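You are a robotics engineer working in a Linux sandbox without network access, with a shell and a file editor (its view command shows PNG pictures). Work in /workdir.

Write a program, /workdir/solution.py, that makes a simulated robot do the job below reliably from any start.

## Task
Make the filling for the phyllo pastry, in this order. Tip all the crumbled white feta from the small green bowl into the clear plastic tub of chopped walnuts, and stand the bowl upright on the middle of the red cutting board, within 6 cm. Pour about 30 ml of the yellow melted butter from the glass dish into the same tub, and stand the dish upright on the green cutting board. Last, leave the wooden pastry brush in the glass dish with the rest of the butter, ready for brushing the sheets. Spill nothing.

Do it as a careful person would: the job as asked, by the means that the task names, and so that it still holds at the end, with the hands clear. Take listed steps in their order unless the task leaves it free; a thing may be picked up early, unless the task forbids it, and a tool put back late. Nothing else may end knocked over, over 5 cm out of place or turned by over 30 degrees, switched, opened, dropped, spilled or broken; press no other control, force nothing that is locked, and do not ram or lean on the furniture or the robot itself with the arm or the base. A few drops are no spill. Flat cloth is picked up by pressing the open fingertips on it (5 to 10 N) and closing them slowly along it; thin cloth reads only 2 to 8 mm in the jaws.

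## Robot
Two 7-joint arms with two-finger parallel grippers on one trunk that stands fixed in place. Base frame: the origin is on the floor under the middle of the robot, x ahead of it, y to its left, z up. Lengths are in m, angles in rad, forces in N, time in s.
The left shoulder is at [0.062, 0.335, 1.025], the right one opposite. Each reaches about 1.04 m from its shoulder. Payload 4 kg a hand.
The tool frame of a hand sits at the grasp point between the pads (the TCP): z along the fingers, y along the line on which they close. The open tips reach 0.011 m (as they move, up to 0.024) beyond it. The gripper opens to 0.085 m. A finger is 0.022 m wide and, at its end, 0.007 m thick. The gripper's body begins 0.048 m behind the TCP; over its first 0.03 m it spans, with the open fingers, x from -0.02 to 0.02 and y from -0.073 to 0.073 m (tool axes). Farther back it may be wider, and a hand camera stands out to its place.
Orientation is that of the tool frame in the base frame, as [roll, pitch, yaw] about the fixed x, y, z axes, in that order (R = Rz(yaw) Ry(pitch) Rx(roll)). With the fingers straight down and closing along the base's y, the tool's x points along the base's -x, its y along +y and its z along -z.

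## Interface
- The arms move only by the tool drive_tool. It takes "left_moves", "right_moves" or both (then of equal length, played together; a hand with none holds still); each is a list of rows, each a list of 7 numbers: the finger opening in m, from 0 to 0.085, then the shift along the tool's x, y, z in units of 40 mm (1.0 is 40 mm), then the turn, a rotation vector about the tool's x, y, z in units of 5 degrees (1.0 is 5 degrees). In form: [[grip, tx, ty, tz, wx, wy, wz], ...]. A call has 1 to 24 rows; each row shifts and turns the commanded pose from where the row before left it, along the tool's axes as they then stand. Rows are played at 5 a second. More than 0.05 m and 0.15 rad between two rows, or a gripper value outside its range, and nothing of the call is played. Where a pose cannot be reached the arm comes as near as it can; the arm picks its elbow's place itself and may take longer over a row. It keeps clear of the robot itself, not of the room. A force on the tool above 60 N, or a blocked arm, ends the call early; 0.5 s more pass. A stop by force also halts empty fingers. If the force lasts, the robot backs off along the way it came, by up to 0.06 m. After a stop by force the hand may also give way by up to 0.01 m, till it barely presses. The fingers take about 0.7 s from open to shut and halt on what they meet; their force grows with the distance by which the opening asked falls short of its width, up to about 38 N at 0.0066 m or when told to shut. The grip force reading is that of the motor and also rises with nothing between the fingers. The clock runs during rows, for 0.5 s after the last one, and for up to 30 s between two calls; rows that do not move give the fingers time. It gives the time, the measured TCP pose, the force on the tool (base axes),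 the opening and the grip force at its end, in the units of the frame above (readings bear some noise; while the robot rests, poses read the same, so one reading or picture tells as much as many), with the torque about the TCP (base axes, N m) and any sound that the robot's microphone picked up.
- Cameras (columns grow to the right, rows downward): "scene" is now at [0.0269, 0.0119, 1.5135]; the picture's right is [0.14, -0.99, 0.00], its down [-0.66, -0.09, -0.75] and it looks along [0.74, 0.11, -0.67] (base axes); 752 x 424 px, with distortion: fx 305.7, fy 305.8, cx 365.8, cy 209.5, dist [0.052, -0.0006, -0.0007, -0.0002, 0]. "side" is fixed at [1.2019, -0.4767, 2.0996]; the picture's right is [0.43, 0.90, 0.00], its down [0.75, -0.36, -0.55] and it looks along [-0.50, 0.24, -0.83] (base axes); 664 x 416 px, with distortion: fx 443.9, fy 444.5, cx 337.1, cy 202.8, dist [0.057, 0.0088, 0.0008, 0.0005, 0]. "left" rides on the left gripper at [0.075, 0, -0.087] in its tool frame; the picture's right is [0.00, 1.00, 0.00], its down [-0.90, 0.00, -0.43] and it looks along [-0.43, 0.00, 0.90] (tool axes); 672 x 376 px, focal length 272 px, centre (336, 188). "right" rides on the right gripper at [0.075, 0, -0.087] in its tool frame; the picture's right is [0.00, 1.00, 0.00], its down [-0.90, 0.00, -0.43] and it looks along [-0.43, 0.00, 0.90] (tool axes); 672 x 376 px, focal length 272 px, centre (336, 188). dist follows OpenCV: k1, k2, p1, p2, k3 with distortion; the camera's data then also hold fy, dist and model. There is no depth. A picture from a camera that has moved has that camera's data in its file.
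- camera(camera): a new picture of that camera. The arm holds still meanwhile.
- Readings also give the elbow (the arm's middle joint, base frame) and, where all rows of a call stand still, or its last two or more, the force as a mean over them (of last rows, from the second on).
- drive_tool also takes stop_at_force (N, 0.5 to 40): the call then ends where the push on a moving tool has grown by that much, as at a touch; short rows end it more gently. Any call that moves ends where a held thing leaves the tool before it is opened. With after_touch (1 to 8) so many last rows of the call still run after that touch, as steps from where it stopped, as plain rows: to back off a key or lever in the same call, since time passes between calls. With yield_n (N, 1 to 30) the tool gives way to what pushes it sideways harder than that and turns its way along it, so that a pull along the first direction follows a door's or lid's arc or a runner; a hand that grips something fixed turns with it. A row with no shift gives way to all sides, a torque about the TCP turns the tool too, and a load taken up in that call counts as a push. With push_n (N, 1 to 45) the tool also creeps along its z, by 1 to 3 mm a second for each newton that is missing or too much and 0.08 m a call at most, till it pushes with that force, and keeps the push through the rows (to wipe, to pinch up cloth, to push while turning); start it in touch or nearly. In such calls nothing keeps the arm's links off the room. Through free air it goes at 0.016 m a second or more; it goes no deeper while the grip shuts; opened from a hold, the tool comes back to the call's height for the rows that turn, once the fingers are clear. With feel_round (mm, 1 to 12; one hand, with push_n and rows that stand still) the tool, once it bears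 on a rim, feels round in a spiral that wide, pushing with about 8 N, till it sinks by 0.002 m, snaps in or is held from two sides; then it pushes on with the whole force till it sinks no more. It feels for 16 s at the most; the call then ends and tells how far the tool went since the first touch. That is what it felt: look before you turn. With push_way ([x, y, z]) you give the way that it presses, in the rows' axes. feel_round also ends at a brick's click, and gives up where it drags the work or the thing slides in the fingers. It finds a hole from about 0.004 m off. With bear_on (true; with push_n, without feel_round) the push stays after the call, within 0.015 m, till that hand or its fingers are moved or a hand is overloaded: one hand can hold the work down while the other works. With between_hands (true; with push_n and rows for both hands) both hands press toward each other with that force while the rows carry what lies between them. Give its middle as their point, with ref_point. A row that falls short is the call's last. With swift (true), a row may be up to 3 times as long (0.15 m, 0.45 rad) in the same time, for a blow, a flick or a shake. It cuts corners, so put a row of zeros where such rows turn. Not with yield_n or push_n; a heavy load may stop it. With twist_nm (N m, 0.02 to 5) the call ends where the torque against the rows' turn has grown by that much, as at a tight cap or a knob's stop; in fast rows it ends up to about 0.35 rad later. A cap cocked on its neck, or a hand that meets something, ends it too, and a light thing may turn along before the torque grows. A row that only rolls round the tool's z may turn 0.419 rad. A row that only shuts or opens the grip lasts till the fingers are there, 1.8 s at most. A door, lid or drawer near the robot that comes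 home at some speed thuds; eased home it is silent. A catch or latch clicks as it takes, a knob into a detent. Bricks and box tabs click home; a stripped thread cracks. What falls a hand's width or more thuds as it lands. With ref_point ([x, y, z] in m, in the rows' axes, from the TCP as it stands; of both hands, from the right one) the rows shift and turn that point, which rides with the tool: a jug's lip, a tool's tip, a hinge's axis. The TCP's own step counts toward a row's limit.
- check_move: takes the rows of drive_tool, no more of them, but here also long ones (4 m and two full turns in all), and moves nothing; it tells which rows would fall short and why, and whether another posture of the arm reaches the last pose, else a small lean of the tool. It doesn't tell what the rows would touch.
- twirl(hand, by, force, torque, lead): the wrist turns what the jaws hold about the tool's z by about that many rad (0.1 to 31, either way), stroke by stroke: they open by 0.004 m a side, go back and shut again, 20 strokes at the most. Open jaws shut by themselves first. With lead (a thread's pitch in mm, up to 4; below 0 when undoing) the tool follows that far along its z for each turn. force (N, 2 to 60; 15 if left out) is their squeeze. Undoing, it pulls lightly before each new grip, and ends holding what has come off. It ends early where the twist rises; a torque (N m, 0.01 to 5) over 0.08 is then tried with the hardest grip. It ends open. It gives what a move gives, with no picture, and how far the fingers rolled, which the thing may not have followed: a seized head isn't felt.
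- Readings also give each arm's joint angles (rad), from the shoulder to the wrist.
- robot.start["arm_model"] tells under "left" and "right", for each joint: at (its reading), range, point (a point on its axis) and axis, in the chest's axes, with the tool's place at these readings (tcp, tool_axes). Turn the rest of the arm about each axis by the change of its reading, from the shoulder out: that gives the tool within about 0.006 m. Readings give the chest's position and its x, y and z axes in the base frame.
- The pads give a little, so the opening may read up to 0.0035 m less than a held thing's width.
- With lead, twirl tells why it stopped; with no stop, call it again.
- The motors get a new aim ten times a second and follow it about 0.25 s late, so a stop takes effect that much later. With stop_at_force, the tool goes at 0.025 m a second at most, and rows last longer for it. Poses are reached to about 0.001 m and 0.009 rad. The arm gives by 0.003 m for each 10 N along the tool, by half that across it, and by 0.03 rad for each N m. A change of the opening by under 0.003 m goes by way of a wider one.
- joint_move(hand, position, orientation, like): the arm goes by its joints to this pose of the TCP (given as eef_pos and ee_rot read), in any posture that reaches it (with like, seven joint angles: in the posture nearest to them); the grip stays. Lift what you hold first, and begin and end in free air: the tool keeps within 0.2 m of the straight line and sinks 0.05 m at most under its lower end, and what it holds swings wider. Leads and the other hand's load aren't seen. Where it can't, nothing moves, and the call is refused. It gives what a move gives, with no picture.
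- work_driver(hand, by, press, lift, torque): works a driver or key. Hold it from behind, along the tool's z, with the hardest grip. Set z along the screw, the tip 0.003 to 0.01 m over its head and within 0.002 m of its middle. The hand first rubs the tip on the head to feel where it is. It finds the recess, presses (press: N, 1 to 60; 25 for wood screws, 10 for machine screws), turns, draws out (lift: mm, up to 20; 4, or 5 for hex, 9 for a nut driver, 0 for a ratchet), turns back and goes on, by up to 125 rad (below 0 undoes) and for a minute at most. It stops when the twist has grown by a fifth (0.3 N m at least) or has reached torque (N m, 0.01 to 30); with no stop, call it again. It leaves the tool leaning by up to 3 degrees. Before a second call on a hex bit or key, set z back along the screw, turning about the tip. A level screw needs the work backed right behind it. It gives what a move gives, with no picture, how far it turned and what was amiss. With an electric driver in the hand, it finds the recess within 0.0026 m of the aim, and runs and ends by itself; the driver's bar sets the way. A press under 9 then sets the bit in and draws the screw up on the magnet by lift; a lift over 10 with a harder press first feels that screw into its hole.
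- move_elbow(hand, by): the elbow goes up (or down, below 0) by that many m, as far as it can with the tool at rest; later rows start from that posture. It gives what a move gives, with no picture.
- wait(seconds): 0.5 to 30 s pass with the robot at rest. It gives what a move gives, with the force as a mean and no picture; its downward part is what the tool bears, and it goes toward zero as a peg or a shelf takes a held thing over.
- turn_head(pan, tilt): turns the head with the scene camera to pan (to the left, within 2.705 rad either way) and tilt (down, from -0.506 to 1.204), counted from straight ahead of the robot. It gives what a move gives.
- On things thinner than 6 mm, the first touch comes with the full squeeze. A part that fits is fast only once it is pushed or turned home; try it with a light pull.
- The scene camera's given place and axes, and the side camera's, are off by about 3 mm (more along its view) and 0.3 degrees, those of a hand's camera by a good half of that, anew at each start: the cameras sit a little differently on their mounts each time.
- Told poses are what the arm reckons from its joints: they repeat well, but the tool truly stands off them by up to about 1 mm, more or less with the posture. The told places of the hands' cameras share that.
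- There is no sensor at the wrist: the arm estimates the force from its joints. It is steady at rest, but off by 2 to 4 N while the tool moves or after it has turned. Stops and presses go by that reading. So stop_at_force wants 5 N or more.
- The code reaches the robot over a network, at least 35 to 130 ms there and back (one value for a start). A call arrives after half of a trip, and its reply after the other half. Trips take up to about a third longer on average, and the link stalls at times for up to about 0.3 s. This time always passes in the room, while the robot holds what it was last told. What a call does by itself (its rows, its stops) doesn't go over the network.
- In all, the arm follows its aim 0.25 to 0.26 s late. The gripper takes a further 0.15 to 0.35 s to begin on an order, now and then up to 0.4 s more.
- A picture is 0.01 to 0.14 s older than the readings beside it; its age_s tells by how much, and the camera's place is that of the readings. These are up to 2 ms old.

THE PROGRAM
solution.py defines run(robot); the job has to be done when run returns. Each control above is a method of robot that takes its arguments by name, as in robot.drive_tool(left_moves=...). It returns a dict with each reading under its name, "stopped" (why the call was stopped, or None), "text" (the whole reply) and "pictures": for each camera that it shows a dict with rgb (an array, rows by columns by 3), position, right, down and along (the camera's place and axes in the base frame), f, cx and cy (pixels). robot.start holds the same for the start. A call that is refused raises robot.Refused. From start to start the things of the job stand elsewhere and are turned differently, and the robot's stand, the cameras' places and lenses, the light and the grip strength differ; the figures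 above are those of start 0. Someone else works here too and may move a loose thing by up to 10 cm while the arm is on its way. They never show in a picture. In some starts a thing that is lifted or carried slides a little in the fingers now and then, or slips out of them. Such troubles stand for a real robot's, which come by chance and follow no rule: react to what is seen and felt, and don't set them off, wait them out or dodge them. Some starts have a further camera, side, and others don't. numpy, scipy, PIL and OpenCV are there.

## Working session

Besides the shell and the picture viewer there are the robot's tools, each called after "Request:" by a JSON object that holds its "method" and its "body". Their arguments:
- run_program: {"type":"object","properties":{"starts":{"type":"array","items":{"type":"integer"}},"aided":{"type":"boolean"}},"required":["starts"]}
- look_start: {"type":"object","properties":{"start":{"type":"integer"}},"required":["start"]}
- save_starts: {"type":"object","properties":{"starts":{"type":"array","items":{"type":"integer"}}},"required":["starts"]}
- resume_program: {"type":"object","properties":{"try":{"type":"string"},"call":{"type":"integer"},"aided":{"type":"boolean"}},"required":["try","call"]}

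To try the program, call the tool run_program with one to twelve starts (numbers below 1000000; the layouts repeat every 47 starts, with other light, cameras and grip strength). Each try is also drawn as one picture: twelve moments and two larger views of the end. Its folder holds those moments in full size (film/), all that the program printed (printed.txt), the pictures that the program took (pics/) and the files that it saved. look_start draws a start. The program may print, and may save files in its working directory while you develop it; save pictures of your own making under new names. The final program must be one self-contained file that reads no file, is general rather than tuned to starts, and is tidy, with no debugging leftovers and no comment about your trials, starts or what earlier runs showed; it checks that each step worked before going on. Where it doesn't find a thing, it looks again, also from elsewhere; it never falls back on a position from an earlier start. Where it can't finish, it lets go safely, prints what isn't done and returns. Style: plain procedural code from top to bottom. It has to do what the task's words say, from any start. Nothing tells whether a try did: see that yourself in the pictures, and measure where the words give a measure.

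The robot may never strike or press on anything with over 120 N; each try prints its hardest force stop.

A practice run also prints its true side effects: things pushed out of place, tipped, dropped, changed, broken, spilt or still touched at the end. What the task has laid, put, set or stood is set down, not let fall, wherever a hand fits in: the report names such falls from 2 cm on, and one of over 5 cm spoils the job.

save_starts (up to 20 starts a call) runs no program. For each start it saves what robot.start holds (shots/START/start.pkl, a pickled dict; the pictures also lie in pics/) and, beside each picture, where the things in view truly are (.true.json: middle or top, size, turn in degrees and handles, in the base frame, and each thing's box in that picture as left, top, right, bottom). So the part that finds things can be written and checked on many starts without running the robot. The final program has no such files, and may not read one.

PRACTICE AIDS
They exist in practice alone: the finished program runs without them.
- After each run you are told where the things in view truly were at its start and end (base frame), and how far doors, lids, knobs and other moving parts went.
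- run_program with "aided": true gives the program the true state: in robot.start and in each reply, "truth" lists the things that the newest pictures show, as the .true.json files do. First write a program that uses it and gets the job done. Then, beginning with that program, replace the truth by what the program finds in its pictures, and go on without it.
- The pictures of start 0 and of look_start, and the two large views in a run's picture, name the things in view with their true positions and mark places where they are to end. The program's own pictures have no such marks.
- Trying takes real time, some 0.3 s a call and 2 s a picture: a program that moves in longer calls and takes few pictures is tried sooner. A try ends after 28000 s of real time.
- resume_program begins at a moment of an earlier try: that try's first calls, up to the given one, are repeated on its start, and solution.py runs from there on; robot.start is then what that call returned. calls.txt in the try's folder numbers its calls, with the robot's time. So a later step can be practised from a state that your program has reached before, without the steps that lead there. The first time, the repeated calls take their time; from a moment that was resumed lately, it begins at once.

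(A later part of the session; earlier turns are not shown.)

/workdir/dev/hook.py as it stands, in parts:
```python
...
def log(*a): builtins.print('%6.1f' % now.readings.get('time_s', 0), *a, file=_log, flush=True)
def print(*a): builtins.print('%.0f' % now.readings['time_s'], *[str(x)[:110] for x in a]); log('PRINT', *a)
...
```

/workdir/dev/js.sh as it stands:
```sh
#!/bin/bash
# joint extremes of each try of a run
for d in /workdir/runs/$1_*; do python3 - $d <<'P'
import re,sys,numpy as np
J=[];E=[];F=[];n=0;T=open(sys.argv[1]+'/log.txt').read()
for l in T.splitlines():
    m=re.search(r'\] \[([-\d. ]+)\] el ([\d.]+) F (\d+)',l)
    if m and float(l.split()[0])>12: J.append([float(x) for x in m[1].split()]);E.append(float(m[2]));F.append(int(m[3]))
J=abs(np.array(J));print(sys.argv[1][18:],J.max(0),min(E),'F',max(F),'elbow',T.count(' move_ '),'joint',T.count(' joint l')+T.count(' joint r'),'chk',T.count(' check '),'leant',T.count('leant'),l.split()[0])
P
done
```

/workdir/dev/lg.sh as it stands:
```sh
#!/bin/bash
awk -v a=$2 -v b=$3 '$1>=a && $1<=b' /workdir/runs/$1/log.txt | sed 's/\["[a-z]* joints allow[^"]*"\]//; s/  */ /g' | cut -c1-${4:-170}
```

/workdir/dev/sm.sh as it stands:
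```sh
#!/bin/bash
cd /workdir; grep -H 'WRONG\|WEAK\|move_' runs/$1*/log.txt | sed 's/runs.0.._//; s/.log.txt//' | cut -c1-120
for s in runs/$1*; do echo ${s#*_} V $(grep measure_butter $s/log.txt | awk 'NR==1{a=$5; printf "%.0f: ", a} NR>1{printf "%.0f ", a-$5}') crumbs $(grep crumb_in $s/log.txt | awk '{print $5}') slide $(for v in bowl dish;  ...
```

Request:
{"method": "run_program", "body": {"starts": [48,95,57,69,52,62,47,81,70,56,77,55], "aided": true}}

```text
start 48: the program ran to its end; ended at 288 s after 165 calls; force stops 0; side effects: none; picture: runs/026_start48/film.png
truly, at the start (base frame, m): pinch bowl middle [0.827, 0.472, 0.968], turned -119.0 degrees; deli tub middle [0.325, 0.467, 0.982], turned 71.0 degrees; red cutting board top [0.646, 0.307, 0.952], turned 127.0 degrees; butter dish middle [0.718, 0.658, 0.968], turned -13.0 degrees; green cutting board top [0.274, 0.861, 0.956], turned 135.0 degrees; pastry brush middle [0.69, 0.315, 0.957], turned 63.0 degrees; rear right hob knob middle [0.387, 0.645, 0.956], turned to 0.0 degrees (shut 0.0, open 240.0)
truly, at the end (base frame, m): pinch bowl middle [0.625, 0.319, 0.98], turned 164.0 degrees; deli tub middle [0.325, 0.467, 0.982], turned 71.0 degrees; red cutting board top [0.646, 0.307, 0.952], turned 127.0 degrees; butter dish middle [0.265, 0.865, 0.984], turned 96.0 degrees; green cutting board top [0.274, 0.861, 0.956], turned 135.0 degrees; pastry brush middle [0.264, 0.928, 1.021], turned -89.0 degrees; rear right hob knob middle [0.387, 0.645, 0.956], turned to 0.0 degrees (shut 0.0, open 240.0); rear left hob knob middle [0.445, 0.706, 0.956], turned to 0.0 degrees (shut 0.0, open 240.0); front left hob knob middle [0.538, 0.798, 0.956], turned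 to 0.0 degrees (shut 0.0, open 240.0); cutting board middle [0.266, 0.87, 0.95], turned 136.0 degrees; front right hob knob middle [0.596, 0.853, 0.956], turned to 0.0 degrees (shut 0.0, open 240.0)
truly, parts that move: rear right hob knob turns from 0 (shut) to 240 (open) degrees: 0 at the start, 0 to 0 on the way, 0 at the end; rear left hob knob turns from 0 (shut) to 240 (open) degrees: 0 at the start, 0 to 0 on the way, 0 at the end; front left hob knob turns from 0 (shut) to 240 (open) degrees: 0 at the start, 0 to 0 on the way, 0 at the end; front right hob knob turns from 0 (shut) to 240 (open) degrees: 0 at the start, 0 to 0 on the way, 0 at the end; cutlery drawer slides from 0 (shut) to 320 (open) mm: 0 at the start, 0 to 0 on the way, 0 at the end

start 95: the program ran to its end; ended at 301 s after 171 calls; force stops 0; side effects: none; picture: runs/026_start95/film.png
truly, at the start (base frame, m): pinch bowl middle [0.827, 0.472, 0.968], turned -119.0 degrees; deli tub middle [0.325, 0.467, 0.982], turned 71.0 degrees; red cutting board top [0.646, 0.307, 0.952], turned 127.0 degrees; butter dish middle [0.718, 0.658, 0.968], turned -13.0 degrees; green cutting board top [0.274, 0.861, 0.956], turned 135.0 degrees; pastry brush middle [0.69, 0.315, 0.957], turned 63.0 degrees
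truly, at the end (base frame, m): pinch bowl middle [0.623, 0.32, 0.98], turned 160.0 degrees; deli tub middle [0.325, 0.467, 0.982], turned 71.0 degrees; red cutting board top [0.646, 0.307, 0.952], turned 127.0 degrees; butter dish middle [0.26, 0.866, 0.984], turned 98.0 degrees; green cutting board top [0.274, 0.861, 0.956], turned 135.0 degrees; pastry brush middle [0.303, 0.911, 1.02], turned -134.0 degrees; rear right hob knob middle [0.387, 0.645, 0.956], turned to 0.0 degrees (shut 0.0, open 240.0); rear left hob knob middle [0.445, 0.706, 0.956], turned to 0.0 degrees (shut 0.0, open 240.0); front left hob knob middle [0.538, 0.798, 0.956], turned to 0.0 degrees (shut 0.0, open 240.0); cutting board middle [0.266, 0.87, 0.95], turned 136.0 degrees; front right hob knob middle [0.596, 0.853, 0.956], turned to 0.0 degrees (shut 0.0, open 240.0)
truly, parts that move: rear right hob knob turns from 0 (shut) to 240 (open) degrees: 0 at the start, 0 to 0 on the way, 0 at the end; rear left hob knob turns from 0 (shut) to 240 (open) degrees: 0 at the start, 0 to 0 on the way, 0 at the end; front left hob knob turns from 0 (shut) to 240 (open) degrees: 0 at the start, 0 to 0 on the way, 0 at the end; front right hob knob turns from 0 (shut) to 240 (open) degrees: 0 at the start, 0 to 0 on the way, 0 at the end; cutlery drawer slides from 0 (shut) to 320 (open) mm: 0 at the start, 0 to 0 on the way, 0 at the end

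start 57: the program ran to its end; ended at 329 s after 188 calls; force stops 0; side effects: none; picture: runs/026_start57/film.png
truly, at the start (base frame, m): pinch bowl middle [0.903, -0.068, 0.968], turned 32.0 degrees; deli tub middle [0.351, 0.382, 0.982], turned 83.0 degrees; red cutting board top [0.474, 0.011, 0.952], turned 82.0 degrees; butter dish middle [0.899, 0.236, 0.968], turned -28.0 degrees; green cutting board top [0.603, 0.665, 0.956], turned 90.0 degrees; pastry brush middle [0.52, 0.065, 0.957], turned 54.0 degrees; serving spoon middle [0.588, -0.284, 0.95], turned -17.0 degrees; cutlery drawer middle [0.464, -0.37, 0.783], slid to 0.0 (shut 0.0, open 0.32); cutting board middle [0.474, 0.031, 0.946], turned 82.0 degrees; rear right hob knob middle [0.529, 0.433, 0.956], turned to 0.0 degrees (shut 0.0, open 240.0)
truly, at the end (base frame, m): pinch bowl middle [0.477, 0.035, 0.98], turned 77.0 degrees; deli tub middle [0.351, 0.382, 0.982], turned 83.0 degrees; red cutting board top [0.474, 0.011, 0.952], turned 82.0 degrees; butter dish middle [0.603, 0.677, 0.984], turned 81.0 degrees; green cutting board top [0.603, 0.665, 0.956], turned 90.0 degrees; pastry brush middle [0.636, 0.731, 1.021], turned -122.0 degrees; cutting board middle [0.603, 0.677, 0.95], turned 91.0 degrees; rear right hob knob middle [0.529, 0.433, 0.956], turned to 0.0 degrees (shut 0.0, open 240.0)
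truly, parts that move: cutlery drawer slides from 0 (shut) to 320 (open) mm: 0 at the start, 0 to 0 on the way, 0 at the end; rear right hob knob turns from 0 (shut) to 240 (open) degrees: 0 at the start, 0 to 0 on the way, 0 at the end; rear left hob knob turns from 0 (shut) to 240 (open) degrees: 0 at the start, 0 to 0 on the way, 0 at the end; front left hob knob turns from 0 (shut) to 240 (open) degrees: 0 at the start, 0 to 0 on the way, 0 at the end; front right hob knob turns from 0 (shut) to 240 (open) degrees: 0 at the start, 0 to 0 on the way, 0 at the end; kitchen scale tare button slides from 0 (shut) to 2 (open) mm: -0 at the start, -0 to -0 on the way, -0 at the end
44 Setback: the brush slipped out of the fingers

start 69: the program ran to its end; ended at 307 s after 179 calls; force stops 0; side effects: none; picture: runs/026_start69/film.png
truly, at the start (base frame, m): pinch bowl middle [0.933, -0.028, 0.968], turned 84.0 degrees; deli tub middle [0.386, 0.345, 0.982], turned 93.0 degrees; red cutting board top [0.524, -0.039, 0.952], turned 82.0 degrees; butter dish middle [0.885, 0.176, 0.968], turned -3.0 degrees; green cutting board top [0.653, 0.615, 0.956], turned 90.0 degrees; pastry brush middle [0.577, -0.005, 0.957], turned -179.0 degrees; serving spoon middle [0.638, -0.334, 0.95], turned -17.0 degrees; cutlery drawer middle [0.514, -0.42, 0.783], slid to 0.0 (shut 0.0, open 0.32); cutting board middle [0.524, -0.019, 0.946], turned 82.0 degrees
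truly, at the end (base frame, m): pinch bowl middle [0.534, -0.023, 0.98], turned 45.0 degrees; deli tub middle [0.386, 0.345, 0.982], turned 93.0 degrees; red cutting board top [0.524, -0.039, 0.952], turned 82.0 degrees; butter dish middle [0.657, 0.624, 0.984], turned 102.0 degrees; green cutting board top [0.653, 0.615, 0.956], turned 90.0 degrees; pastry brush middle [0.687, 0.679, 1.021], turned -120.0 degrees; cutting board middle [0.653, 0.627, 0.95], turned 91.0 degrees
truly, parts that move: cutlery drawer slides from 0 (shut) to 320 (open) mm: 0 at the start, 0 to 0 on the way, 0 at the end; rear right hob knob turns from 0 (shut) to 240 (open) degrees: 0 at the start, 0 to 0 on the way, 0 at the end; rear left hob knob turns from 0 (shut) to 240 (open) degrees: 0 at the start, 0 to 0 on the way, 0 at the end; front left hob knob turns from 0 (shut) to 240 (open) degrees: 0 at the start, 0 to 0 on the way, 0 at the end; front right hob knob turns from 0 (shut) to 240 (open) degrees: 0 at the start, 0 to 0 on the way, 0 at the end; kitchen scale tare button slides from 0 (shut) to 2 (open) mm: -0 at the start, -0 to -0 on the way, -0 at the end

start 52: the program ran to its end; ended at 302 s after 176 calls; force stops 0; side effects: none; picture: runs/026_start52/film.png
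truly, at the start (base frame, m): pinch bowl middle [0.978, -0.04, 0.968], turned -126.0 degrees; deli tub middle [0.432, 0.384, 0.982], turned -86.0 degrees; red cutting board top [0.574, 0.011, 0.952], turned 82.0 degrees; butter dish middle [0.84, 0.125, 0.968], turned -62.0 degrees; green cutting board top [0.703, 0.665, 0.956], turned 90.0 degrees; pastry brush middle [0.605, -0.099, 0.957], turned -45.0 degrees; serving spoon middle [0.688, -0.284, 0.95], turned -17.0 degrees; cutlery drawer middle [0.564, -0.37, 0.783], slid to 0.0 (shut 0.0, open 0.32)
truly, at the end (base frame, m): pinch bowl middle [0.565, 0.034, 0.98], turned -77.0 degrees; deli tub middle [0.432, 0.384, 0.982], turned -86.0 degrees; red cutting board top [0.574, 0.011, 0.952], turned 82.0 degrees; butter dish middle [0.696, 0.677, 0.984], turned -82.0 degrees; green cutting board top [0.703, 0.665, 0.956], turned 90.0 degrees; pastry brush middle [0.752, 0.707, 1.021], turned -151.0 degrees
truly, parts that move: cutlery drawer slides from 0 (shut) to 320 (open) mm: 0 at the start, 0 to 0 on the way, 0 at the end; rear right hob knob turns from 0 (shut) to 240 (open) degrees: 0 at the start, 0 to 0 on the way, 0 at the end; rear left hob knob turns from 0 (shut) to 240 (open) degrees: 0 at the start, 0 to 0 on the way, 0 at the end; front left hob knob turns from 0 (shut) to 240 (open) degrees: 0 at the start, 0 to 0 on the way, 0 at the end; front right hob knob turns from 0 (shut) to 240 (open) degrees: 0 at the start, 0 to 0 on the way, 0 at the end; kitchen scale tare button slides from 0 (shut) to 2 (open) mm: -0 at the start, -0 to -0 on the way, -0 at the end

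start 62: the program ran to its end; ended at 290 s after 166 calls; force stops 0; side effects: none; picture: runs/026_start62/film.png
truly, at the start (base frame, m): pinch bowl middle [0.517, -0.824, 0.968], turned 125.0 degrees; deli tub middle [0.455, -0.276, 0.982], turned -44.0 degrees; red cutting board top [0.307, -0.575, 0.952], turned 37.0 degrees; butter dish middle [0.718, -0.76, 0.968], turned 71.0 degrees; green cutting board top [0.861, -0.204, 0.956], turned 45.0 degrees; pastry brush middle [0.326, -0.58, 0.957], turned 100.0 degrees; cutting board middle [0.321, -0.561, 0.946], turned 37.0 degrees
truly, at the end (base frame, m): pinch bowl middle [0.317, -0.559, 0.98], turned 102.0 degrees; deli tub middle [0.455, -0.276, 0.982], turned -44.0 degrees; red cutting board top [0.307, -0.575, 0.952], turned 37.0 degrees; butter dish middle [0.868, -0.195, 0.984], turned 123.0 degrees; green cutting board top [0.861, -0.204, 0.956], turned 45.0 degrees; pastry brush middle [0.929, -0.213, 1.021], turned 164.0 degrees; cutting board middle [0.321, -0.561, 0.946], turned 37.0 degrees; serving spoon middle [0.179, -0.864, 0.95], turned -62.0 degrees; microwave door middle [-0.048, 0.663, 1.149], turned to 0.0 degrees (shut 0.0, open 100.0)
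truly, parts that move: microwave door turns from 0 (shut) to 100 (open) degrees: 0 at the start, 0 to 0 on the way, 0 at the end; rear right hob knob turns from 0 (shut) to 240 (open) degrees: 0 at the start, 0 to 0 on the way, 0 at the end; cutlery drawer slides from 0 (shut) to 320 (open) mm: 0 at the start, 0 to 0 on the way, 0 at the end; rear left hob knob turns from 0 (shut) to 240 (open) degrees: 0 at the start, 0 to 0 on the way, 0 at the end; front left hob knob turns from 0 (shut) to 240 (open) degrees: 0 at the start, 0 to 0 on the way, 0 at the end; front right hob knob turns from 0 (shut) to 240 (open) degrees: 0 at the start, 0 to 0 on the way, 0 at the end

start 47: the program ran to its end; ended at 303 s after 186 calls; force stops 0; side effects: none; picture: runs/026_start47/film.png
truly, at the start (base frame, m): pinch bowl middle [0.881, -0.338, 0.968], turned -135.0 degrees; deli tub middle [0.602, 0.054, 0.982], turned 90.0 degrees; red cutting board top [0.624, -0.239, 0.952], turned 82.0 degrees; butter dish middle [0.994, 0.004, 0.968], turned 171.0 degrees; green cutting board top [0.753, 0.415, 0.956], turned 90.0 degrees; pastry brush middle [0.675, -0.188, 0.957], turned -20.0 degrees
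truly, at the end (base frame, m): pinch bowl middle [0.615, -0.223, 0.98], turned -51.0 degrees; deli tub middle [0.602, 0.054, 0.982], turned 90.0 degrees; red cutting board top [0.624, -0.239, 0.952], turned 82.0 degrees; butter dish middle [0.739, 0.415, 0.984], turned 138.0 degrees; green cutting board top [0.753, 0.415, 0.956], turned 90.0 degrees; pastry brush middle [0.784, 0.459, 1.021], turned -135.0 degrees; plastic wrapper middle [0.662, 0.795, 0.951], its own corners [[0.768, 0.741, 0.945], [0.793, 0.851, 0.944], [0.552, 0.861, 0.94], [0.54, 0.726, 0.94]], 70% lying open
truly, parts that move: rear right hob knob turns from 0 (shut) to 240 (open) degrees: 0 at the start, 0 to 0 on the way, 0 at the end; rear left hob knob turns from 0 (shut) to 240 (open) degrees: 0 at the start, 0 to 0 on the way, 0 at the end; front left hob knob turns from 0 (shut) to 240 (open) degrees: 0 at the start, 0 to 0 on the way, 0 at the end; cutlery drawer slides from 0 (shut) to 320 (open) mm: 0 at the start, 0 to 0 on the way, 0 at the end; kitchen scale tare button slides from 0 (shut) to 2 (open) mm: -0 at the start, -0 to -0 on the way, -0 at the end; front right hob knob turns from 0 (shut) to 240 (open) degrees: 0 at the start, 0 to 0 on the way, 0 at the end

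start 81: the program ran to its end; ended at 437 s after 258 calls; force stops 0; side effects: none; picture: runs/026_start81/film.png
truly, at the start (base frame, m): pinch bowl middle [0.964, -0.336, 0.968], turned 63.0 degrees; deli tub middle [0.499, 0.269, 0.982], turned -114.0 degrees; red cutting board top [0.624, -0.189, 0.952], turned 82.0 degrees; butter dish middle [1.014, 0.033, 0.968], turned 33.0 degrees; green cutting board top [0.753, 0.465, 0.956], turned 90.0 degrees; pastry brush middle [0.648, -0.213, 0.957], turned 75.0 degrees; cutting board middle [0.624, -0.169, 0.946], turned 82.0 degrees; serving spoon middle [0.738, -0.484, 0.95], turned -17.0 degrees
truly, at the end (base frame, m): pinch bowl middle [0.621, -0.171, 0.98], turned 123.0 degrees; deli tub middle [0.499, 0.269, 0.982], turned -114.0 degrees; red cutting board top [0.624, -0.189, 0.952], turned 82.0 degrees; butter dish middle [0.749, 0.471, 0.984], turned -32.0 degrees; green cutting board top [0.753, 0.465, 0.956], turned 90.0 degrees; pastry brush middle [0.803, 0.439, 1.021], turned 150.0 degrees
truly, parts that move: cutlery drawer slides from 0 (shut) to 320 (open) mm: 0 at the start, 0 to 0 on the way, 0 at the end; rear right hob knob turns from 0 (shut) to 240 (open) degrees: 0 at the start, 0 to 0 on the way, 0 at the end; rear left hob knob turns from 0 (shut) to 240 (open) degrees: 0 at the start, 0 to 0 on the way, 0 at the end; front left hob knob turns from 0 (shut) to 240 (open) degrees: 0 at the start, 0 to 0 on the way, 0 at the end; front right hob knob turns from 0 (shut) to 240 (open) degrees: 0 at the start, 0 to 0 on the way, 0 at the end; kitchen scale tare button slides from 0 (shut) to 2 (open) mm: -0 at the start, -0 to -0 on the way, -0 at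 the end
183 Setback: the left hand fell short

start 70: the program ran to its end; ended at 305 s after 182 calls; force stops 0; side effects: none; picture: runs/026_start70/film.png
truly, at the start (base frame, m): pinch bowl middle [0.954, -0.32, 0.968], turned -89.0 degrees; deli tub middle [0.447, 0.183, 0.982], turned 115.0 degrees; red cutting board top [0.574, -0.289, 0.952], turned 82.0 degrees; butter dish middle [0.969, -0.074, 0.968], turned 11.0 degrees; green cutting board top [0.703, 0.365, 0.956], turned 90.0 degrees; pastry brush middle [0.564, -0.227, 0.957], turned 164.0 degrees; rear right hob knob middle [0.629, 0.133, 0.956], turned to 0.0 degrees (shut 0.0, open 240.0)
truly, at the end (base frame, m): pinch bowl middle [0.568, -0.272, 0.98], turned -141.0 degrees; deli tub middle [0.447, 0.183, 0.982], turned 115.0 degrees; red cutting board top [0.574, -0.289, 0.952], turned 82.0 degrees; butter dish middle [0.669, 0.375, 0.984], turned 46.0 degrees; green cutting board top [0.703, 0.365, 0.956], turned 90.0 degrees; pastry brush middle [0.723, 0.343, 1.021], turned 150.0 degrees; plastic wrapper middle [0.612, 0.745, 0.951], its own corners [[0.718, 0.691, 0.945], [0.743, 0.801, 0.944], [0.502, 0.811, 0.94], [0.49, 0.676, 0.94]], 70% lying open; serving spoon middle [0.688, -0.584, 0.95], turned -17.0 degrees
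truly, parts that move: rear right hob knob turns from 0 (shut) to 240 (open) degrees: 0 at the start, 0 to 0 on the way, 0 at the end; cutlery drawer slides from 0 (shut) to 320 (open) mm: 0 at the start, 0 to 0 on the way, 0 at the end; rear left hob knob turns from 0 (shut) to 240 (open) degrees: 0 at the start, 0 to 0 on the way, 0 at the end; front left hob knob turns from 0 (shut) to 240 (open) degrees: 0 at the start, 0 to 0 on the way, 0 at the end; front right hob knob turns from 0 (shut) to 240 (open) degrees: 0 at the start, 0 to 0 on the way, 0 at the end

start 56: the program ran to its end; ended at 286 s after 175 calls; force stops 0; side effects: none; picture: runs/026_start56/film.png
truly, at the start (base frame, m): pinch bowl middle [0.867, -0.337, 0.968], turned 51.0 degrees; deli tub middle [0.552, 0.054, 0.982], turned 90.0 degrees; red cutting board top [0.574, -0.239, 0.952], turned 82.0 degrees; butter dish middle [0.957, 0.04, 0.968], turned -164.0 degrees; green cutting board top [0.703, 0.415, 0.956], turned 90.0 degrees; pastry brush middle [0.541, -0.275, 0.957], turned -48.0 degrees; rear right hob knob middle [0.629, 0.183, 0.956], turned to 0.0 degrees (shut 0.0, open 240.0)
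truly, at the end (base frame, m): pinch bowl middle [0.566, -0.216, 0.98], turned 143.0 degrees; deli tub middle [0.552, 0.054, 0.982], turned 90.0 degrees; red cutting board top [0.574, -0.239, 0.952], turned 82.0 degrees; butter dish middle [0.694, 0.426, 0.984], turned -164.0 degrees; green cutting board top [0.703, 0.415, 0.956], turned 90.0 degrees; pastry brush middle [0.738, 0.471, 1.021], turned -135.0 degrees; plastic wrapper middle [0.612, 0.796, 0.951], its own corners [[0.718, 0.741, 0.945], [0.742, 0.851, 0.944], [0.502, 0.861, 0.94], [0.489, 0.726, 0.94]], 70% lying open; serving spoon middle [0.688, -0.534, 0.95], turned -17.0 degrees
truly, parts that move: rear right hob knob turns from 0 (shut) to 240 (open) degrees: 0 at the start, 0 to 0 on the way, 0 at the end; cutlery drawer slides from 0 (shut) to 320 (open) mm: 0 at the start, 0 to 0 on the way, 0 at the end; rear left hob knob turns from 0 (shut) to 240 (open) degrees: 0 at the start, 0 to 0 on the way, 0 at the end; front left hob knob turns from 0 (shut) to 240 (open) degrees: 0 at the start, 0 to 0 on the way, 0 at the end; front right hob knob turns from 0 (shut) to 240 (open) degrees: 0 at the start, 0 to 0 on the way, 0 at the end; kitchen scale tare button slides from 0 (shut) to 2 (open) mm: -0 at the start, -0 to -0 on the way, -0 at the end

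start 77: the program ran to its end; ended at 1214 s after 873 calls; force stops 0; side effects: cheese bowl broken; spilled 52 ml or g; cheese bowl was dropped, not set down; something was spilt; picture: runs/026_start77/film.png
truly, at the start (base frame, m): pinch bowl middle [0.475, -0.891, 0.968], turned 105.0 degrees; deli tub middle [0.469, -0.247, 0.982], turned 62.0 degrees; red cutting board top [0.307, -0.575, 0.952], turned 37.0 degrees; butter dish middle [0.79, -0.695, 0.968], turned -141.0 degrees; green cutting board top [0.861, -0.203, 0.956], turned 45.0 degrees; pastry brush middle [0.371, -0.552, 0.957], turned 136.0 degrees; serving spoon middle [0.179, -0.864, 0.95], turned -62.0 degrees; cutting board middle [0.321, -0.561, 0.946], turned 37.0 degrees
truly, at the end (base frame, m): pinch bowl middle [-3.76, 6.818, -59.994], turned -141.0 degrees; deli tub middle [0.469, -0.247, 0.982], turned 62.0 degrees; red cutting board top [0.307, -0.575, 0.952], turned 37.0 degrees; butter dish middle [0.79, -0.695, 0.968], turned -141.0 degrees; green cutting board top [0.861, -0.203, 0.956], turned 45.0 degrees; pastry brush middle [0.433, -0.615, 0.957], turned -142.0 degrees; cutting board middle [0.321, -0.561, 0.946], turned 37.0 degrees; serving spoon middle [0.179, -0.864, 0.95], turned -62.0 degrees; microwave door middle [-0.048, 0.663, 1.149], turned to 0.0 degrees (shut 0.0, open 100.0)
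truly, parts that move: microwave door turns from 0 (shut) to 100 (open) degrees: 0 at the start, 0 to 0 on the way, 0 at the end; rear right hob knob turns from 0 (shut) to 240 (open) degrees: 0 at the start, 0 to 0 on the way, 0 at the end; rear left hob knob turns from 0 (shut) to 240 (open) degrees: 0 at the start, 0 to 0 on the way, 0 at the end; front left hob knob turns from 0 (shut) to 240 (open) degrees: 0 at the start, 0 to 0 on the way, 0 at the end; front right hob knob turns from 0 (shut) to 240 (open) degrees: 0 at the start, 0 to 0 on the way, 0 at the end; kitchen scale tare button slides from 0 (shut) to 2 (open) mm: -0 at the start, -0 to -0 on the way, -0 at the end
87 Setback: the bowl slipped out of the fingers
227 Setback: the bowl was not found
346 Setback: the bowl was not found
472 Setback: the bowl was not found
596 Setback: the bowl was not found
720 Setback: the bowl was not found
844 Setback: the bowl was not found
963 Setback: the bowl was not found
1088 Setback: the bowl was not found
1207 Setback: the bowl was not found
1214 Not done: tip the feta into the tub and stand the bowl on the red board.
1214 Not done: pour the butter into the tub and stand the dish on the green board.
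1214 Not done: leave the brush in the dish.

start 55: the program ran to its end; ended at 295 s after 187 calls; force stops 0; side effects: none; picture: runs/026_start55/film.png
truly, at the start (base frame, m): pinch bowl middle [0.931, -0.372, 0.968], turned 62.0 degrees; deli tub middle [0.543, 0.114, 0.982], turned -116.0 degrees; red cutting board top [0.674, -0.239, 0.952], turned 82.0 degrees; butter dish middle [0.972, 0.019, 0.968], turned -126.0 degrees; green cutting board top [0.803, 0.415, 0.956], turned 90.0 degrees; pastry brush middle [0.74, -0.246, 0.957], turned -100.0 degrees
truly, at the end (base frame, m): pinch bowl middle [0.667, -0.213, 0.98], turned 158.0 degrees; deli tub middle [0.543, 0.114, 0.982], turned -116.0 degrees; red cutting board top [0.674, -0.239, 0.952], turned 82.0 degrees; butter dish middle [0.798, 0.43, 0.984], turned -68.0 degrees; green cutting board top [0.803, 0.415, 0.956], turned 90.0 degrees; pastry brush middle [0.842, 0.475, 1.021], turned -135.0 degrees
truly, parts that move: rear right hob knob turns from 0 (shut) to 240 (open) degrees: 0 at the start, 0 to 0 on the way, 0 at the end; rear left hob knob turns from 0 (shut) to 240 (open) degrees: 0 at the start, 0 to 0 on the way, 0 at the end; front left hob knob turns from 0 (shut) to 240 (open) degrees: 0 at the start, 0 to 0 on the way, 0 at the end; front right hob knob turns from 0 (shut) to 240 (open) degrees: 0 at the start, 0 to 0 on the way, 0 at the end; kitchen scale tare button slides from 0 (shut) to 2 (open) mm: -0 at the start, -0 to -0 on the way, -0 at the end; cutlery drawer slides from 0 (shut) to 320 (open) mm: 0 at the start, 0 to 0 on the way, 0 at the end
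256 Setback: the brush slipped out of the fingers
```

```bash
cd /workdir/dev && ./js.sh 026; ./sm.sh 026 | grep -v move_; ./lg.sh 026_start77 60 92 220
```

```text
start47 [1.5 1.3 1.5 2.1 1.6 1.5 1.7] 1.16 F 8 elbow 7 joint 2 chk 0 leant 0 303.4
start48 [2.1 0.7 2.1 2.1 1.2 2.  2.2] 1.34 F 9 elbow 2 joint 3 chk 0 leant 0 287.9
start52 [1.5 1.2 1.7 2.3 1.4 1.9 2.2] 1.17 F 9 elbow 10 joint 4 chk 0 leant 0 301.8
start55 [2.4 1.2 1.4 2.1 1.5 1.5 1.6] 1.19 F 8 elbow 10 joint 2 chk 0 leant 0 295.4
start56 [1.6 1.2 1.2 2.  1.5 1.5 2. ] 1.18 F 10 elbow 9 joint 2 chk 0 leant 0 286.3
start57 [1.3 1.1 2.  2.1 1.3 1.7 2.4] 1.23 F 7 elbow 5 joint 2 chk 0 leant 0 329.1
start62 [1.1 1.1 1.1 2.1 1.3 1.8 2.2] 1.2 F 7 elbow 5 joint 2 chk 0 leant 0 289.9
start69 [2.7 1.1 1.9 2.1 1.1 2.  2. ] 1.21 F 6 elbow 9 joint 3 chk 0 leant 0 306.7
start70 [2.  1.1 0.9 2.  1.6 1.4 1.9] 1.21 F 7 elbow 6 joint 2 chk 0 leant 0 304.7
start77 [1.5 1.  1.7 2.1 1.3 1.8 2.1] 1.25 F 12 elbow 2 joint 29 chk 0 leant 0 1214.0
start81 [1.6 1.2 1.4 2.1 1.4 1.5 2.5] 1.16 F 8 elbow 8 joint 3 chk 0 leant 0 436.6
start95 [1.6 0.8 1.5 2.1 1.1 2.  2.2] 1.32 F 10 elbow 8 joint 4 chk 0 leant 0 300.6
start47:  16.5 SEE 1 glimpse brush False   WRONG
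start55:  16.4 SEE 1 glimpse brush False   WRONG
start69:  19.0 SEE 1 glimpse brush False   WRONG
start77:  17.0 SEE 1 glimpse brush False   WRONG
start77: 120.4 SEE 18 glimpse bowl True [ 0.809 -0.278  1.012] err 8440.0 WRONG
start77: 145.8 SEE 22 glimpse bowl True [ 0.122 -0.009  0.996] err 7853.7 WRONG
start77: 174.7 SEE 27 glimpse bowl True [ 0.825 -0.269  1.012] err 8440.6 WRONG
start77: 207.9 SEE 33 glimpse bowl True [ 0.827 -0.227  1.012] err 8406.9 WRONG
start77: 242.9 SEE 39 glimpse bowl True [ 0.809 -0.279  1.012] err 8440.1 WRONG
start77: 270.0 SEE 43 glimpse bowl True [ 0.122 -0.009  0.996] err 7853.6 WRONG
start77: 297.4 SEE 48 glimpse bowl True [ 0.825 -0.268  1.012] err 8439.9 WRONG
start77: 328.1 SEE 54 glimpse bowl True [ 0.828 -0.227  1.012] err 8407.5 WRONG
start77: 362.6 SEE 60 glimpse bowl True [ 0.809 -0.278  1.012] err 8439.8 WRONG
start77: 392.3 SEE 64 glimpse bowl True [ 0.122 -0.009  0.996] err 7853.6 WRONG
start77: 421.9 SEE 69 glimpse bowl True [ 0.825 -0.268  1.012] err 8440.1 WRONG
start77: 454.1 SEE 75 glimpse bowl True [ 0.828 -0.227  1.012] err 8407.0 WRONG
start77: 488.1 SEE 81 glimpse bowl True [ 0.809 -0.279  1.012] err 8440.1 WRONG
start77: 517.8 SEE 85 glimpse bowl True [ 0.122 -0.009  0.996] err 7853.5 WRONG
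start77: 546.7 SEE 90 glimpse bowl True [ 0.826 -0.268  1.012] err 8440.4 WRONG
start77: 578.9 SEE 96 glimpse bowl True [ 0.828 -0.227  1.012] err 8407.6 WRONG
start77: 611.9 SEE 102 glimpse bowl True [ 0.809 -0.278  1.012] err 8439.7 WRONG
start77: 641.8 SEE 106 glimpse bowl True [ 0.122 -0.009  0.996] err 7853.5 WRONG
start77: 671.4 SEE 111 glimpse bowl True [ 0.825 -0.268  1.012] err 8440.6 WRONG
start77: 702.6 SEE 117 glimpse bowl True [ 0.828 -0.227  1.012] err 8407.4 WRONG
start77: 735.8 SEE 123 glimpse bowl True [ 0.808 -0.279  1.012] err 8440.4 WRONG
start77: 766.5 SEE 127 glimpse bowl True [ 0.122 -0.009  0.996] err 7853.4 WRONG
start77: 794.8 SEE 132 glimpse bowl True [ 0.825 -0.268  1.012] err 8440.4 WRONG
start77: 826.6 SEE 138 glimpse bowl True [ 0.828 -0.227  1.012] err 8407.3 WRONG
start77: 859.4 SEE 144 glimpse bowl True [ 0.808 -0.279  1.012] err 8440.1 WRONG
start77: 888.0 SEE 148 glimpse bowl True [ 0.122 -0.009  0.996] err 7853.6 WRONG
start77: 915.4 SEE 153 glimpse bowl True [ 0.826 -0.268  1.012] err 8440.3 WRONG
start77: 945.1 SEE 159 glimpse bowl True [ 0.828 -0.227  1.012] err 8407.2 WRONG
start77: 978.5 SEE 165 glimpse bowl True [ 0.809 -0.279  1.012] err 8440.5 WRONG
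start77:1008.4 SEE 169 glimpse bowl True [ 0.122 -0.009  0.996] err 7853.6 WRONG
start77:1036.8 SEE 174 glimpse bowl True [ 0.825 -0.268  1.012] err 8440.1 WRONG
start77:1068.8 SEE 180 glimpse bowl True [ 0.828 -0.227  1.012] err 8407.1 WRONG
start77:1102.9 SEE 186 glimpse bowl True [ 0.809 -0.278  1.012] err 8439.8 WRONG
start77:1129.4 SEE 190 glimpse bowl True [ 0.122 -0.009  0.996] err 7853.7 WRONG
start77:1157.1 SEE 195 glimpse bowl True [ 0.825 -0.268  1.012] err 8440.2 WRONG
start77:1189.0 SEE 201 glimpse bowl True [ 0.828 -0.227  1.012] err 8407.3 WRONG
start47 V 122: 16 24 31 crumbs False False slide 7 5 checks 0 max F 8
start48 V 119: 15 30 crumbs False False slide 7 8 checks 0 max F 9
start52 V 122: 17 31 crumbs False False slide 5 4 checks 0 max F 9
start55 V 121: 16 30 crumbs False False slide 3 3 checks 0 max F 8
start56 V 115: 15 32 crumbs False False slide 3 3 checks 0 max F 10
start57 V 118: 16 33 crumbs False False slide 4 4 checks 0 max F 8
start62 V 123: 20 29 crumbs False False slide -3 -1 checks 0 max F 7
start69 V 121: 16 33 crumbs False False slide 4 4 checks 0 max F 6
start70 V 121: 14 32 crumbs False False slide 0 3 checks 0 max F 7
start77 V crumbs slide 10 checks 0 max F 12
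start81 V 122: 18 22 31 crumbs False False False False slide 11 8 checks 0 max F 8
start95 V 118: 16 29 crumbs False False slide 5 5 checks 0 max F 10
 62.2 SEE 8 recognise bowl True [ 0.476 -0.889 0.996] err 2.6
 62.2 drive r [0.5181, -0.8421, 1.0517] [-0.3 0.6 0.5 1.4 0.6 0.7 -1. ] el 1.37 F 6 w 0.026 0.0 
 64.7 SEE 9 recognise bowl True [ 0.477 -0.89 0.996] err 2.5
 64.7 drive r [0.5162, -0.8722, 1.0008] [-0.4 0.7 0.5 1.4 0.6 0.5 -1. ] el 1.35 F 6 w 0.026 0.1 
 67.0 drive r [0.5161, -0.8722, 1.0008] [-0.4 0.7 0.5 1.4 0.6 0.5 -1. ] el 1.35 F 6 w 0.0071 34.9 
 68.4 drive r [0.5178, -0.8714, 1.0233] [-0.4 0.7 0.5 1.4 0.6 0.6 -1. ] el 1.36 F 3 w 0.0071 34.7 IN bowl [-24. 36. 32.] tilt 2 
 70.3 SEE 10 check_hold bowl s 0.68 slide 3 V -0.0 tilt 3.0 true 2 err [ 1.1 -0.4 -1.1]
 70.3 drive r [0.5184, -0.8717, 1.1068] [-0.4 0.6 0.4 1.2 0.5 0.8 -0.8] el 1.38 F 3 w 0.0071 35.3 IN bowl [-24. 37. 32.] tilt 2 
 73.6 drive r [0.5847, -0.628, 1.1073] [ 0.1 0.4 0.4 1.5 0.7 1. -1.2] el 1.40 F 4 w 0.0071 35.2 IN bowl [-24. 37. 32.] tilt 2 
 76.2 drive r [0.5234, -0.3864, 1.1067] [ 0.6 0.3 0.3 1.7 0.9 1.2 -1.6] el 1.43 F 4 w 0.004 31.4 IN bowl [-30. 37. 46.] tilt 7 
 78.8 drive r [0.3298, -0.2378, 1.1027] [ 1.1 0.1 -0. 2. 0.8 1.6 -2.1] el 1.44 F 6 w 0.004 31.1 IN bowl [-30. 36. 47.] tilt 9 
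 81.3 SEE 11 check_hold bowl s 0.75 slide 10 V 0.0 tilt 12.8 true 9 err [1.2 2.5 0.5]
 81.3 SEE 11 recognise tub True [ 0.472 -0.245 1.023] err 3.5
 81.3 drive r [0.5114, -0.1487, 1.1187] [ 0.8 0.5 0.1 1.2 0.6 1.7 -1.6] el 1.40 F 4 w 0.004 31.4 IN bowl [-35. 32. 52.] tilt 9 
 84.3 SEE 12 check_hold bowl s 0.68 slide 6 V 0.0 tilt 14.6 true 9 err [1.7 5.1 5.6]
 84.3 drive r [0.5137, -0.146, 1.1189] [ 0.8 0.6 0.1 1. 0.6 1.8 -1.4] el 1.37 F 6 w 0.0 27.5 IN bowl [-152. -28. 100.] tilt 110 stopped in row 10 (right hand): the held thing left the tool; the commanded pose is now th 
 87.1 PRINT Setback: the bowl slipped out of the fingers
 87.1 drive r [0.514, -0.1455, 1.1178] [ 0.8 0.6 0.1 1. 0.6 1.8 -1.4] el 1.37 F 6 w 0.0181 0.0 ['heardcrash']
 88.2 drive r [0.5559, -0.3988, 1.0877] [ 0.3 0.3 0.2 1.5 0.6 1.2 -1. ] el 1.43 F 6 w 0.0181 0.0 
 90.7 drive r [0.3935, -0.5815, 1.0781] [-0.2 -0.2 0.4 2.1 0.2 0.6 -0.2] el 1.44 F 6 w 0.0181 0.1 
```

View /workdir/runs/026_start77/film.png

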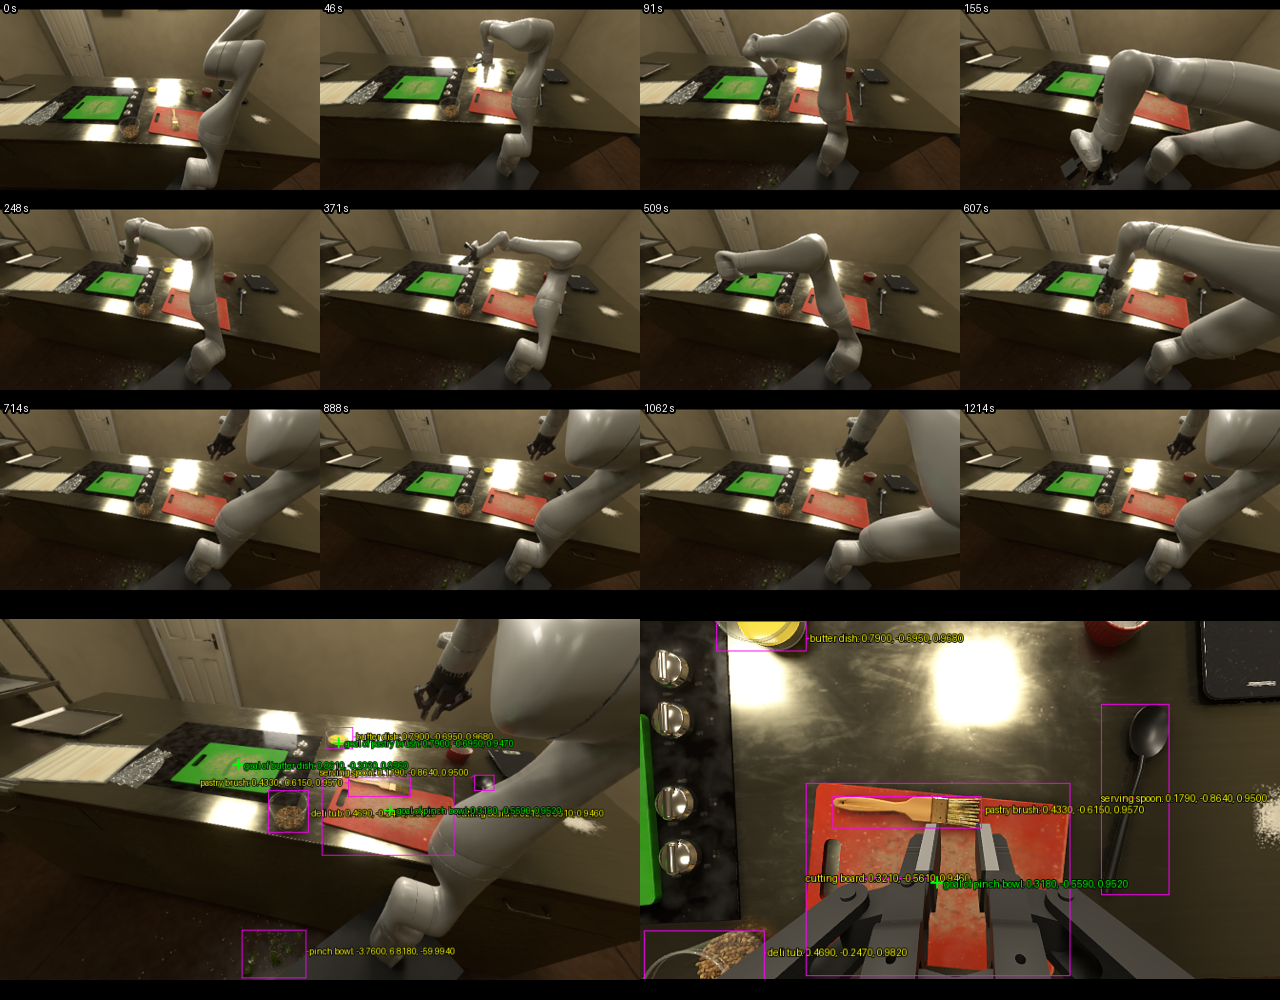

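```bash
cd /workdir && cat > dev/sl.py <<'E'
import re,glob,sys,numpy as np
for d in sorted(glob.glob('/workdir/runs/%s*/log.txt'%(sys.argv[1] if len(sys.argv)>1 else '0'))):
    seg=[];segs=[]
    for l in open(d):
        m=re.search(r'^\s*([\d.]+).* w ([-\d.]+) ([\d.]+) IN (\w+) \[([-\d. ]+)\] tilt (\d+)',l)
        if m: seg.append((float(m[1]),float(m[2])*1000,float(m[3]),m[4],np.array([float(x) for x in m[5].split()]),int(m[6])))
        elif re.search(r' (drive|joint) ',l) and seg: segs.append(seg);seg=[]
    if seg: segs.append(seg)
    for s in segs:
        W=np.array([x[1] for x in s]);P=np.array([x[4] for x in s]);D=np.linalg.norm(P-P[0],axis=1)
        if D.max()>6 or np.ptp(W)>1:
            out=[];last=None
            for x,dd in zip(s,D):
                if last is None or abs(x[1]-last[0])>0.4 or abs(dd-last[1])>3: out.append('%.0fs w%.1f d%.0f'%(x[0]-s[0][0],x[1],dd)); last=(x[1],dd)
            print(d.split('/')[3],s[0][3],'t0=%.0f f%.0f'%(s[0][0],s[0][2]),'|'.join(out[:9]),'(%.0fs)'%(s[-1][0]-s[0][0]))
E
python3 dev/sl.py | grep -v brush | cut -c1-220 | tail -90
```

```text
023_start31 bowl t0=56 f40 0s w7.7 d0|42s w26.4 d4 (42s)
023_start31 dish t0=132 f40 0s w8.4 d0|47s w25.7 d1 (47s)
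023_start32 bowl t0=60 f30 0s w7.6 d0|43s w25.5 d2 (43s)
023_start32 dish t0=154 f30 0s w9.9 d0|48s w25.5 d1 (48s)
023_start33 bowl t0=66 f24 0s w7.7 d0|28s w7.2 d1|42s w26.4 d2 (42s)
023_start33 dish t0=138 f24 0s w8.9 d0|50s w25.9 d2 (50s)
023_start48 bowl t0=63 f41 0s w7.1 d0|16s w6.7 d2|26s w26.0 d2 (26s)
023_start48 bowl t0=108 f41 0s w6.7 d0|2s w0.0 d117 (2s)
023_start48 bowl t0=147 f41 0s w7.1 d0|11s w26.5 d1 (11s)
023_start48 bowl t0=178 f41 0s w7.1 d0|17s w6.7 d2|26s w26.0 d4 (26s)
023_start48 bowl t0=239 f41 0s w7.1 d0|2s w6.7 d4|11s w26.0 d5 (11s)
023_start48 bowl t0=293 f41 0s w7.6 d0|11s w26.5 d0 (11s)
023_start6 bowl t0=58 f27 0s w7.2 d0|42s w26.2 d2 (42s)
023_start6 dish t0=130 f27 0s w8.7 d0|11s w8.0 d2|28s w7.2 d4|65s w25.8 d5 (65s)
024_start29 bowl t0=62 f26 0s w7.9 d0|18s w7.9 d3|45s w26.0 d1 (45s)
024_start29 bowl t0=134 f26 0s w7.7 d0|43s w26.0 d2 (43s)
024_start29 dish t0=217 f26 0s w10.8 d0|21s w10.3 d2|48s w26.0 d0 (48s)
024_start47 bowl t0=62 f39 0s w7.6 d0|41s w26.4 d3 (41s)
024_start47 dish t0=131 f39 0s w10.6 d0|37s w9.9 d2|81s w26.4 d3 (81s)
024_start48 bowl t0=64 f41 0s w8.0 d0|5s w7.1 d6 (5s)
024_start48 bowl t0=79 f41 0s w7.1 d0|2s w6.3 d2|12s w26.0 d1 (12s)
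024_start48 bowl t0=127 f41 0s w7.6 d0|11s w25.6 d2 (11s)
024_start48 bowl t0=174 f41 0s w7.6 d0|12s w26.5 d1 (12s)
024_start48 bowl t0=212 f40 0s w7.6 d0|5s w0.0 d28 (5s)
024_start52 bowl t0=64 f42 0s w8.8 d0|44s w25.5 d2 (44s)
024_start52 dish t0=135 f42 0s w8.4 d0|13s w7.9 d1|20s w8.4 d1|30s w7.9 d1|40s w8.4 d2|48s w7.9 d1|65s w26.4 d1 (65s)
024_start55 bowl t0=81 f26 0s w7.7 d0|18s w7.2 d2|29s w6.4 d5|43s w25.9 d6 (43s)
024_start55 dish t0=152 f27 0s w9.1 d0|63s w25.6 d1 (63s)
024_start57 bowl t0=66 f26 0s w7.2 d0|6s w6.4 d3|45s w25.9 d4 (45s)
024_start57 dish t0=161 f26 0s w9.1 d0|7s w7.2 d7|9s w7.7 d7|11s w6.7 d9|26s w25.9 d7 (26s)
024_start57 dish t0=207 f27 0s w8.3 d0|15s w7.7 d3|40s w7.2 d6|69s w25.6 d6 (69s)
024_start62 bowl t0=66 f24 0s w7.7 d0|43s w25.6 d2 (43s)
024_start62 dish t0=137 f24 0s w8.0 d0|87s w26.2 d1 (87s)
024_start64 bowl t0=61 f36 0s w7.7 d0|43s w25.6 d1 (43s)
024_start64 dish t0=133 f37 0s w8.3 d0|45s w25.9 d1 (45s)
024_start67 bowl t0=60 f41 0s w7.4 d0|43s w25.7 d1 (43s)
024_start67 dish t0=144 f41 0s w7.4 d0|78s w26.1 d1 (78s)
024_start69 bowl t0=94 f23 0s w7.2 d0|44s w26.4 d3 (44s)
024_start69 dish t0=161 f23 0s w8.7 d0|5s w8.4 d4|80s w8.1 d7|82s w26.4 d7 (82s)
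024_start81 bowl t0=67 f22 0s w8.1 d0|2s w7.5 d3|48s w25.5 d4 (48s)
024_start81 bowl t0=139 f22 0s w8.1 d0|13s w7.5 d2|35s w6.3 d7|44s w26.1 d8 (44s)
024_start81 dish t0=212 f22 0s w9.9 d0|16s w26.4 d2 (16s)
024_start81 dish t0=241 f21 0s w7.5 d0|14s w7.2 d4|52s w26.1 d4 (52s)
024_start95 bowl t0=78 f36 0s w8.1 d0|12s w26.0 d1 (12s)
024_start95 bowl t0=124 f36 0s w7.5 d0|5s w0.0 d325 (5s)
025_start48 bowl t0=87 f41 0s w7.6 d0|15s w7.1 d2|44s w6.7 d5|59s w24.8 d6 (59s)
025_start48 dish t0=200 f41 0s w8.0 d0|5s w6.7 d5|16s w6.3 d9|73s w23.9 d11 (73s)
025_start49 bowl t0=64 f25 0s w6.7 d0|7s w5.7 d4|59s w23.9 d7 (59s)
025_start49 dish t0=160 f25 0s w9.2 d0|6s w8.4 d4|85s w26.9 d4 (85s)
025_start52 bowl t0=84 f42 0s w8.8 d0|37s w8.4 d1|63s w26.4 d2 (63s)
025_start52 dish t0=183 f42 0s w7.9 d0|72s w26.4 d0 (72s)
025_start55 bowl t0=81 f27 0s w8.0 d0|15s w6.7 d3|60s w25.3 d5 (60s)
025_start55 dish t0=178 f27 0s w9.6 d0|6s w8.3 d6|73s w26.9 d7 (73s)
025_start57 bowl t0=80 f27 0s w7.2 d0|13s w6.4 d5|15s w4.5 d9|61s w22.7 d10 (61s)
025_start57 dish t0=174 f26 0s w8.8 d0|16s w9.9 d5|20s w8.8 d1|53s w8.0 d5|62s w25.9 d7 (62s)
025_start62 bowl t0=73 f24 0s w7.7 d0|51s w25.6 d1 (51s)
025_start62 dish t0=163 f24 0s w8.0 d0|93s w25.6 d1 (93s)
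025_start68 bowl t0=78 f30 0s w7.7 d0|5s w7.1 d3|37s w5.9 d6|52s w23.9 d8 (52s)
025_start68 dish t0=170 f30 0s w8.1 d0|61s w7.7 d3|66s w26.0 d3 (66s)
025_start69 bowl t0=83 f23 0s w7.5 d0|5s w6.7 d6|59s w24.9 d9 (59s)
025_start69 dish t0=190 f23 0s w8.7 d0|2s w8.4 d3|61s w8.4 d6|73s w26.7 d6 (73s)
025_start77 bowl t0=95 f35 0s w7.6 d0|10s w6.3 d5|35s w5.3 d9|40s w4.0 d16|43s w4.0 d21|51s w22.1 d22 (51s)
025_start77 dish t0=183 f35 0s w7.6 d0|10s w7.1 d5|14s w6.7 d6|41s w6.3 d10|50s w5.7 d14|62s w5.3 d16|80s w4.8 d28|89s w22.9 d28 (89s)
025_start95 bowl t0=77 f36 0s w8.1 d0|51s w7.5 d1|61s w25.5 d1 (61s)
025_start95 dish t0=184 f36 0s w8.1 d0|53s w26.5 d1 (53s)
026_start47 bowl t0=73 f39 0s w7.6 d0|57s w25.7 d3 (57s)
026_start47 dish t0=162 f39 0s w10.6 d0|14s w9.9 d3|89s w28.4 d2 (89s)
026_start48 bowl t0=70 f41 0s w8.0 d0|22s w7.6 d1|37s w7.1 d4|57s w25.2 d6 (57s)
026_start48 dish t0=170 f41 0s w8.0 d0|5s w7.6 d3|67s w25.6 d4 (67s)
026_start52 bowl t0=83 f42 0s w8.4 d0|11s w7.9 d1|62s w25.5 d1 (62s)
026_start52 dish t0=182 f42 0s w8.8 d0|67s w27.3 d1 (67s)
026_start55 bowl t0=78 f27 0s w8.0 d0|18s w7.2 d1|28s w6.7 d5|58s w24.8 d6 (58s)
026_start55 dish t0=171 f27 0s w9.6 d0|12s w8.3 d6|56s w8.0 d10|68s w26.4 d9 (68s)
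026_start56 bowl t0=72 f24 0s w7.7 d0|23s w7.7 d3|56s w25.5 d2 (56s)
026_start56 dish t0=163 f24 0s w8.4 d0|71s w26.8 d0 (71s)
026_start57 bowl t0=98 f27 0s w7.7 d0|27s w7.2 d1|66s w25.6 d3 (66s)
026_start57 dish t0=196 f27 0s w8.8 d0|66s w8.3 d4|75s w25.9 d4 (75s)
026_start62 bowl t0=72 f24 0s w7.7 d0|51s w25.6 d2 (51s)
026_start62 dish t0=155 f24 0s w8.0 d0|69s w25.6 d1 (69s)
026_start69 bowl t0=83 f23 0s w7.5 d0|10s w7.2 d3|15s w6.7 d4|20s w6.4 d7|58s w24.9 d8 (58s)
026_start69 dish t0=192 f22 0s w8.7 d0|70s w26.4 d2 (70s)
026_start70 bowl t0=63 f21 0s w7.1 d0|34s w7.1 d4|44s w6.4 d4|52s w24.8 d5 (52s)
026_start70 dish t0=167 f21 0s w8.7 d0|54s w8.0 d3|58s w7.1 d7|68s w24.8 d7 (68s)
026_start77 bowl t0=68 f35 0s w7.1 d0|8s w4.0 d15|13s w4.0 d23|16s w0.0 d158 (16s)
026_start81 bowl t0=78 f22 0s w8.1 d0|5s w7.5 d2|8s w5.1 d12|45s w4.5 d12|63s w22.8 d15 (63s)
026_start81 dish t0=179 f22 0s w9.9 d0|13s w7.5 d8|22s w25.2 d7 (22s)
026_start81 dish t0=222 f22 0s w7.2 d0|41s w6.3 d4|89s w24.0 d5 (89s)
026_start81 bowl t0=350 f22 0s w8.1 d0|13s w26.4 d2 (13s)
026_start95 bowl t0=77 f36 0s w8.1 d0|17s w7.5 d1|58s w25.5 d2 (58s)
026_start95 dish t0=176 f36 0s w8.1 d0|68s w26.0 d2 (68s)
```

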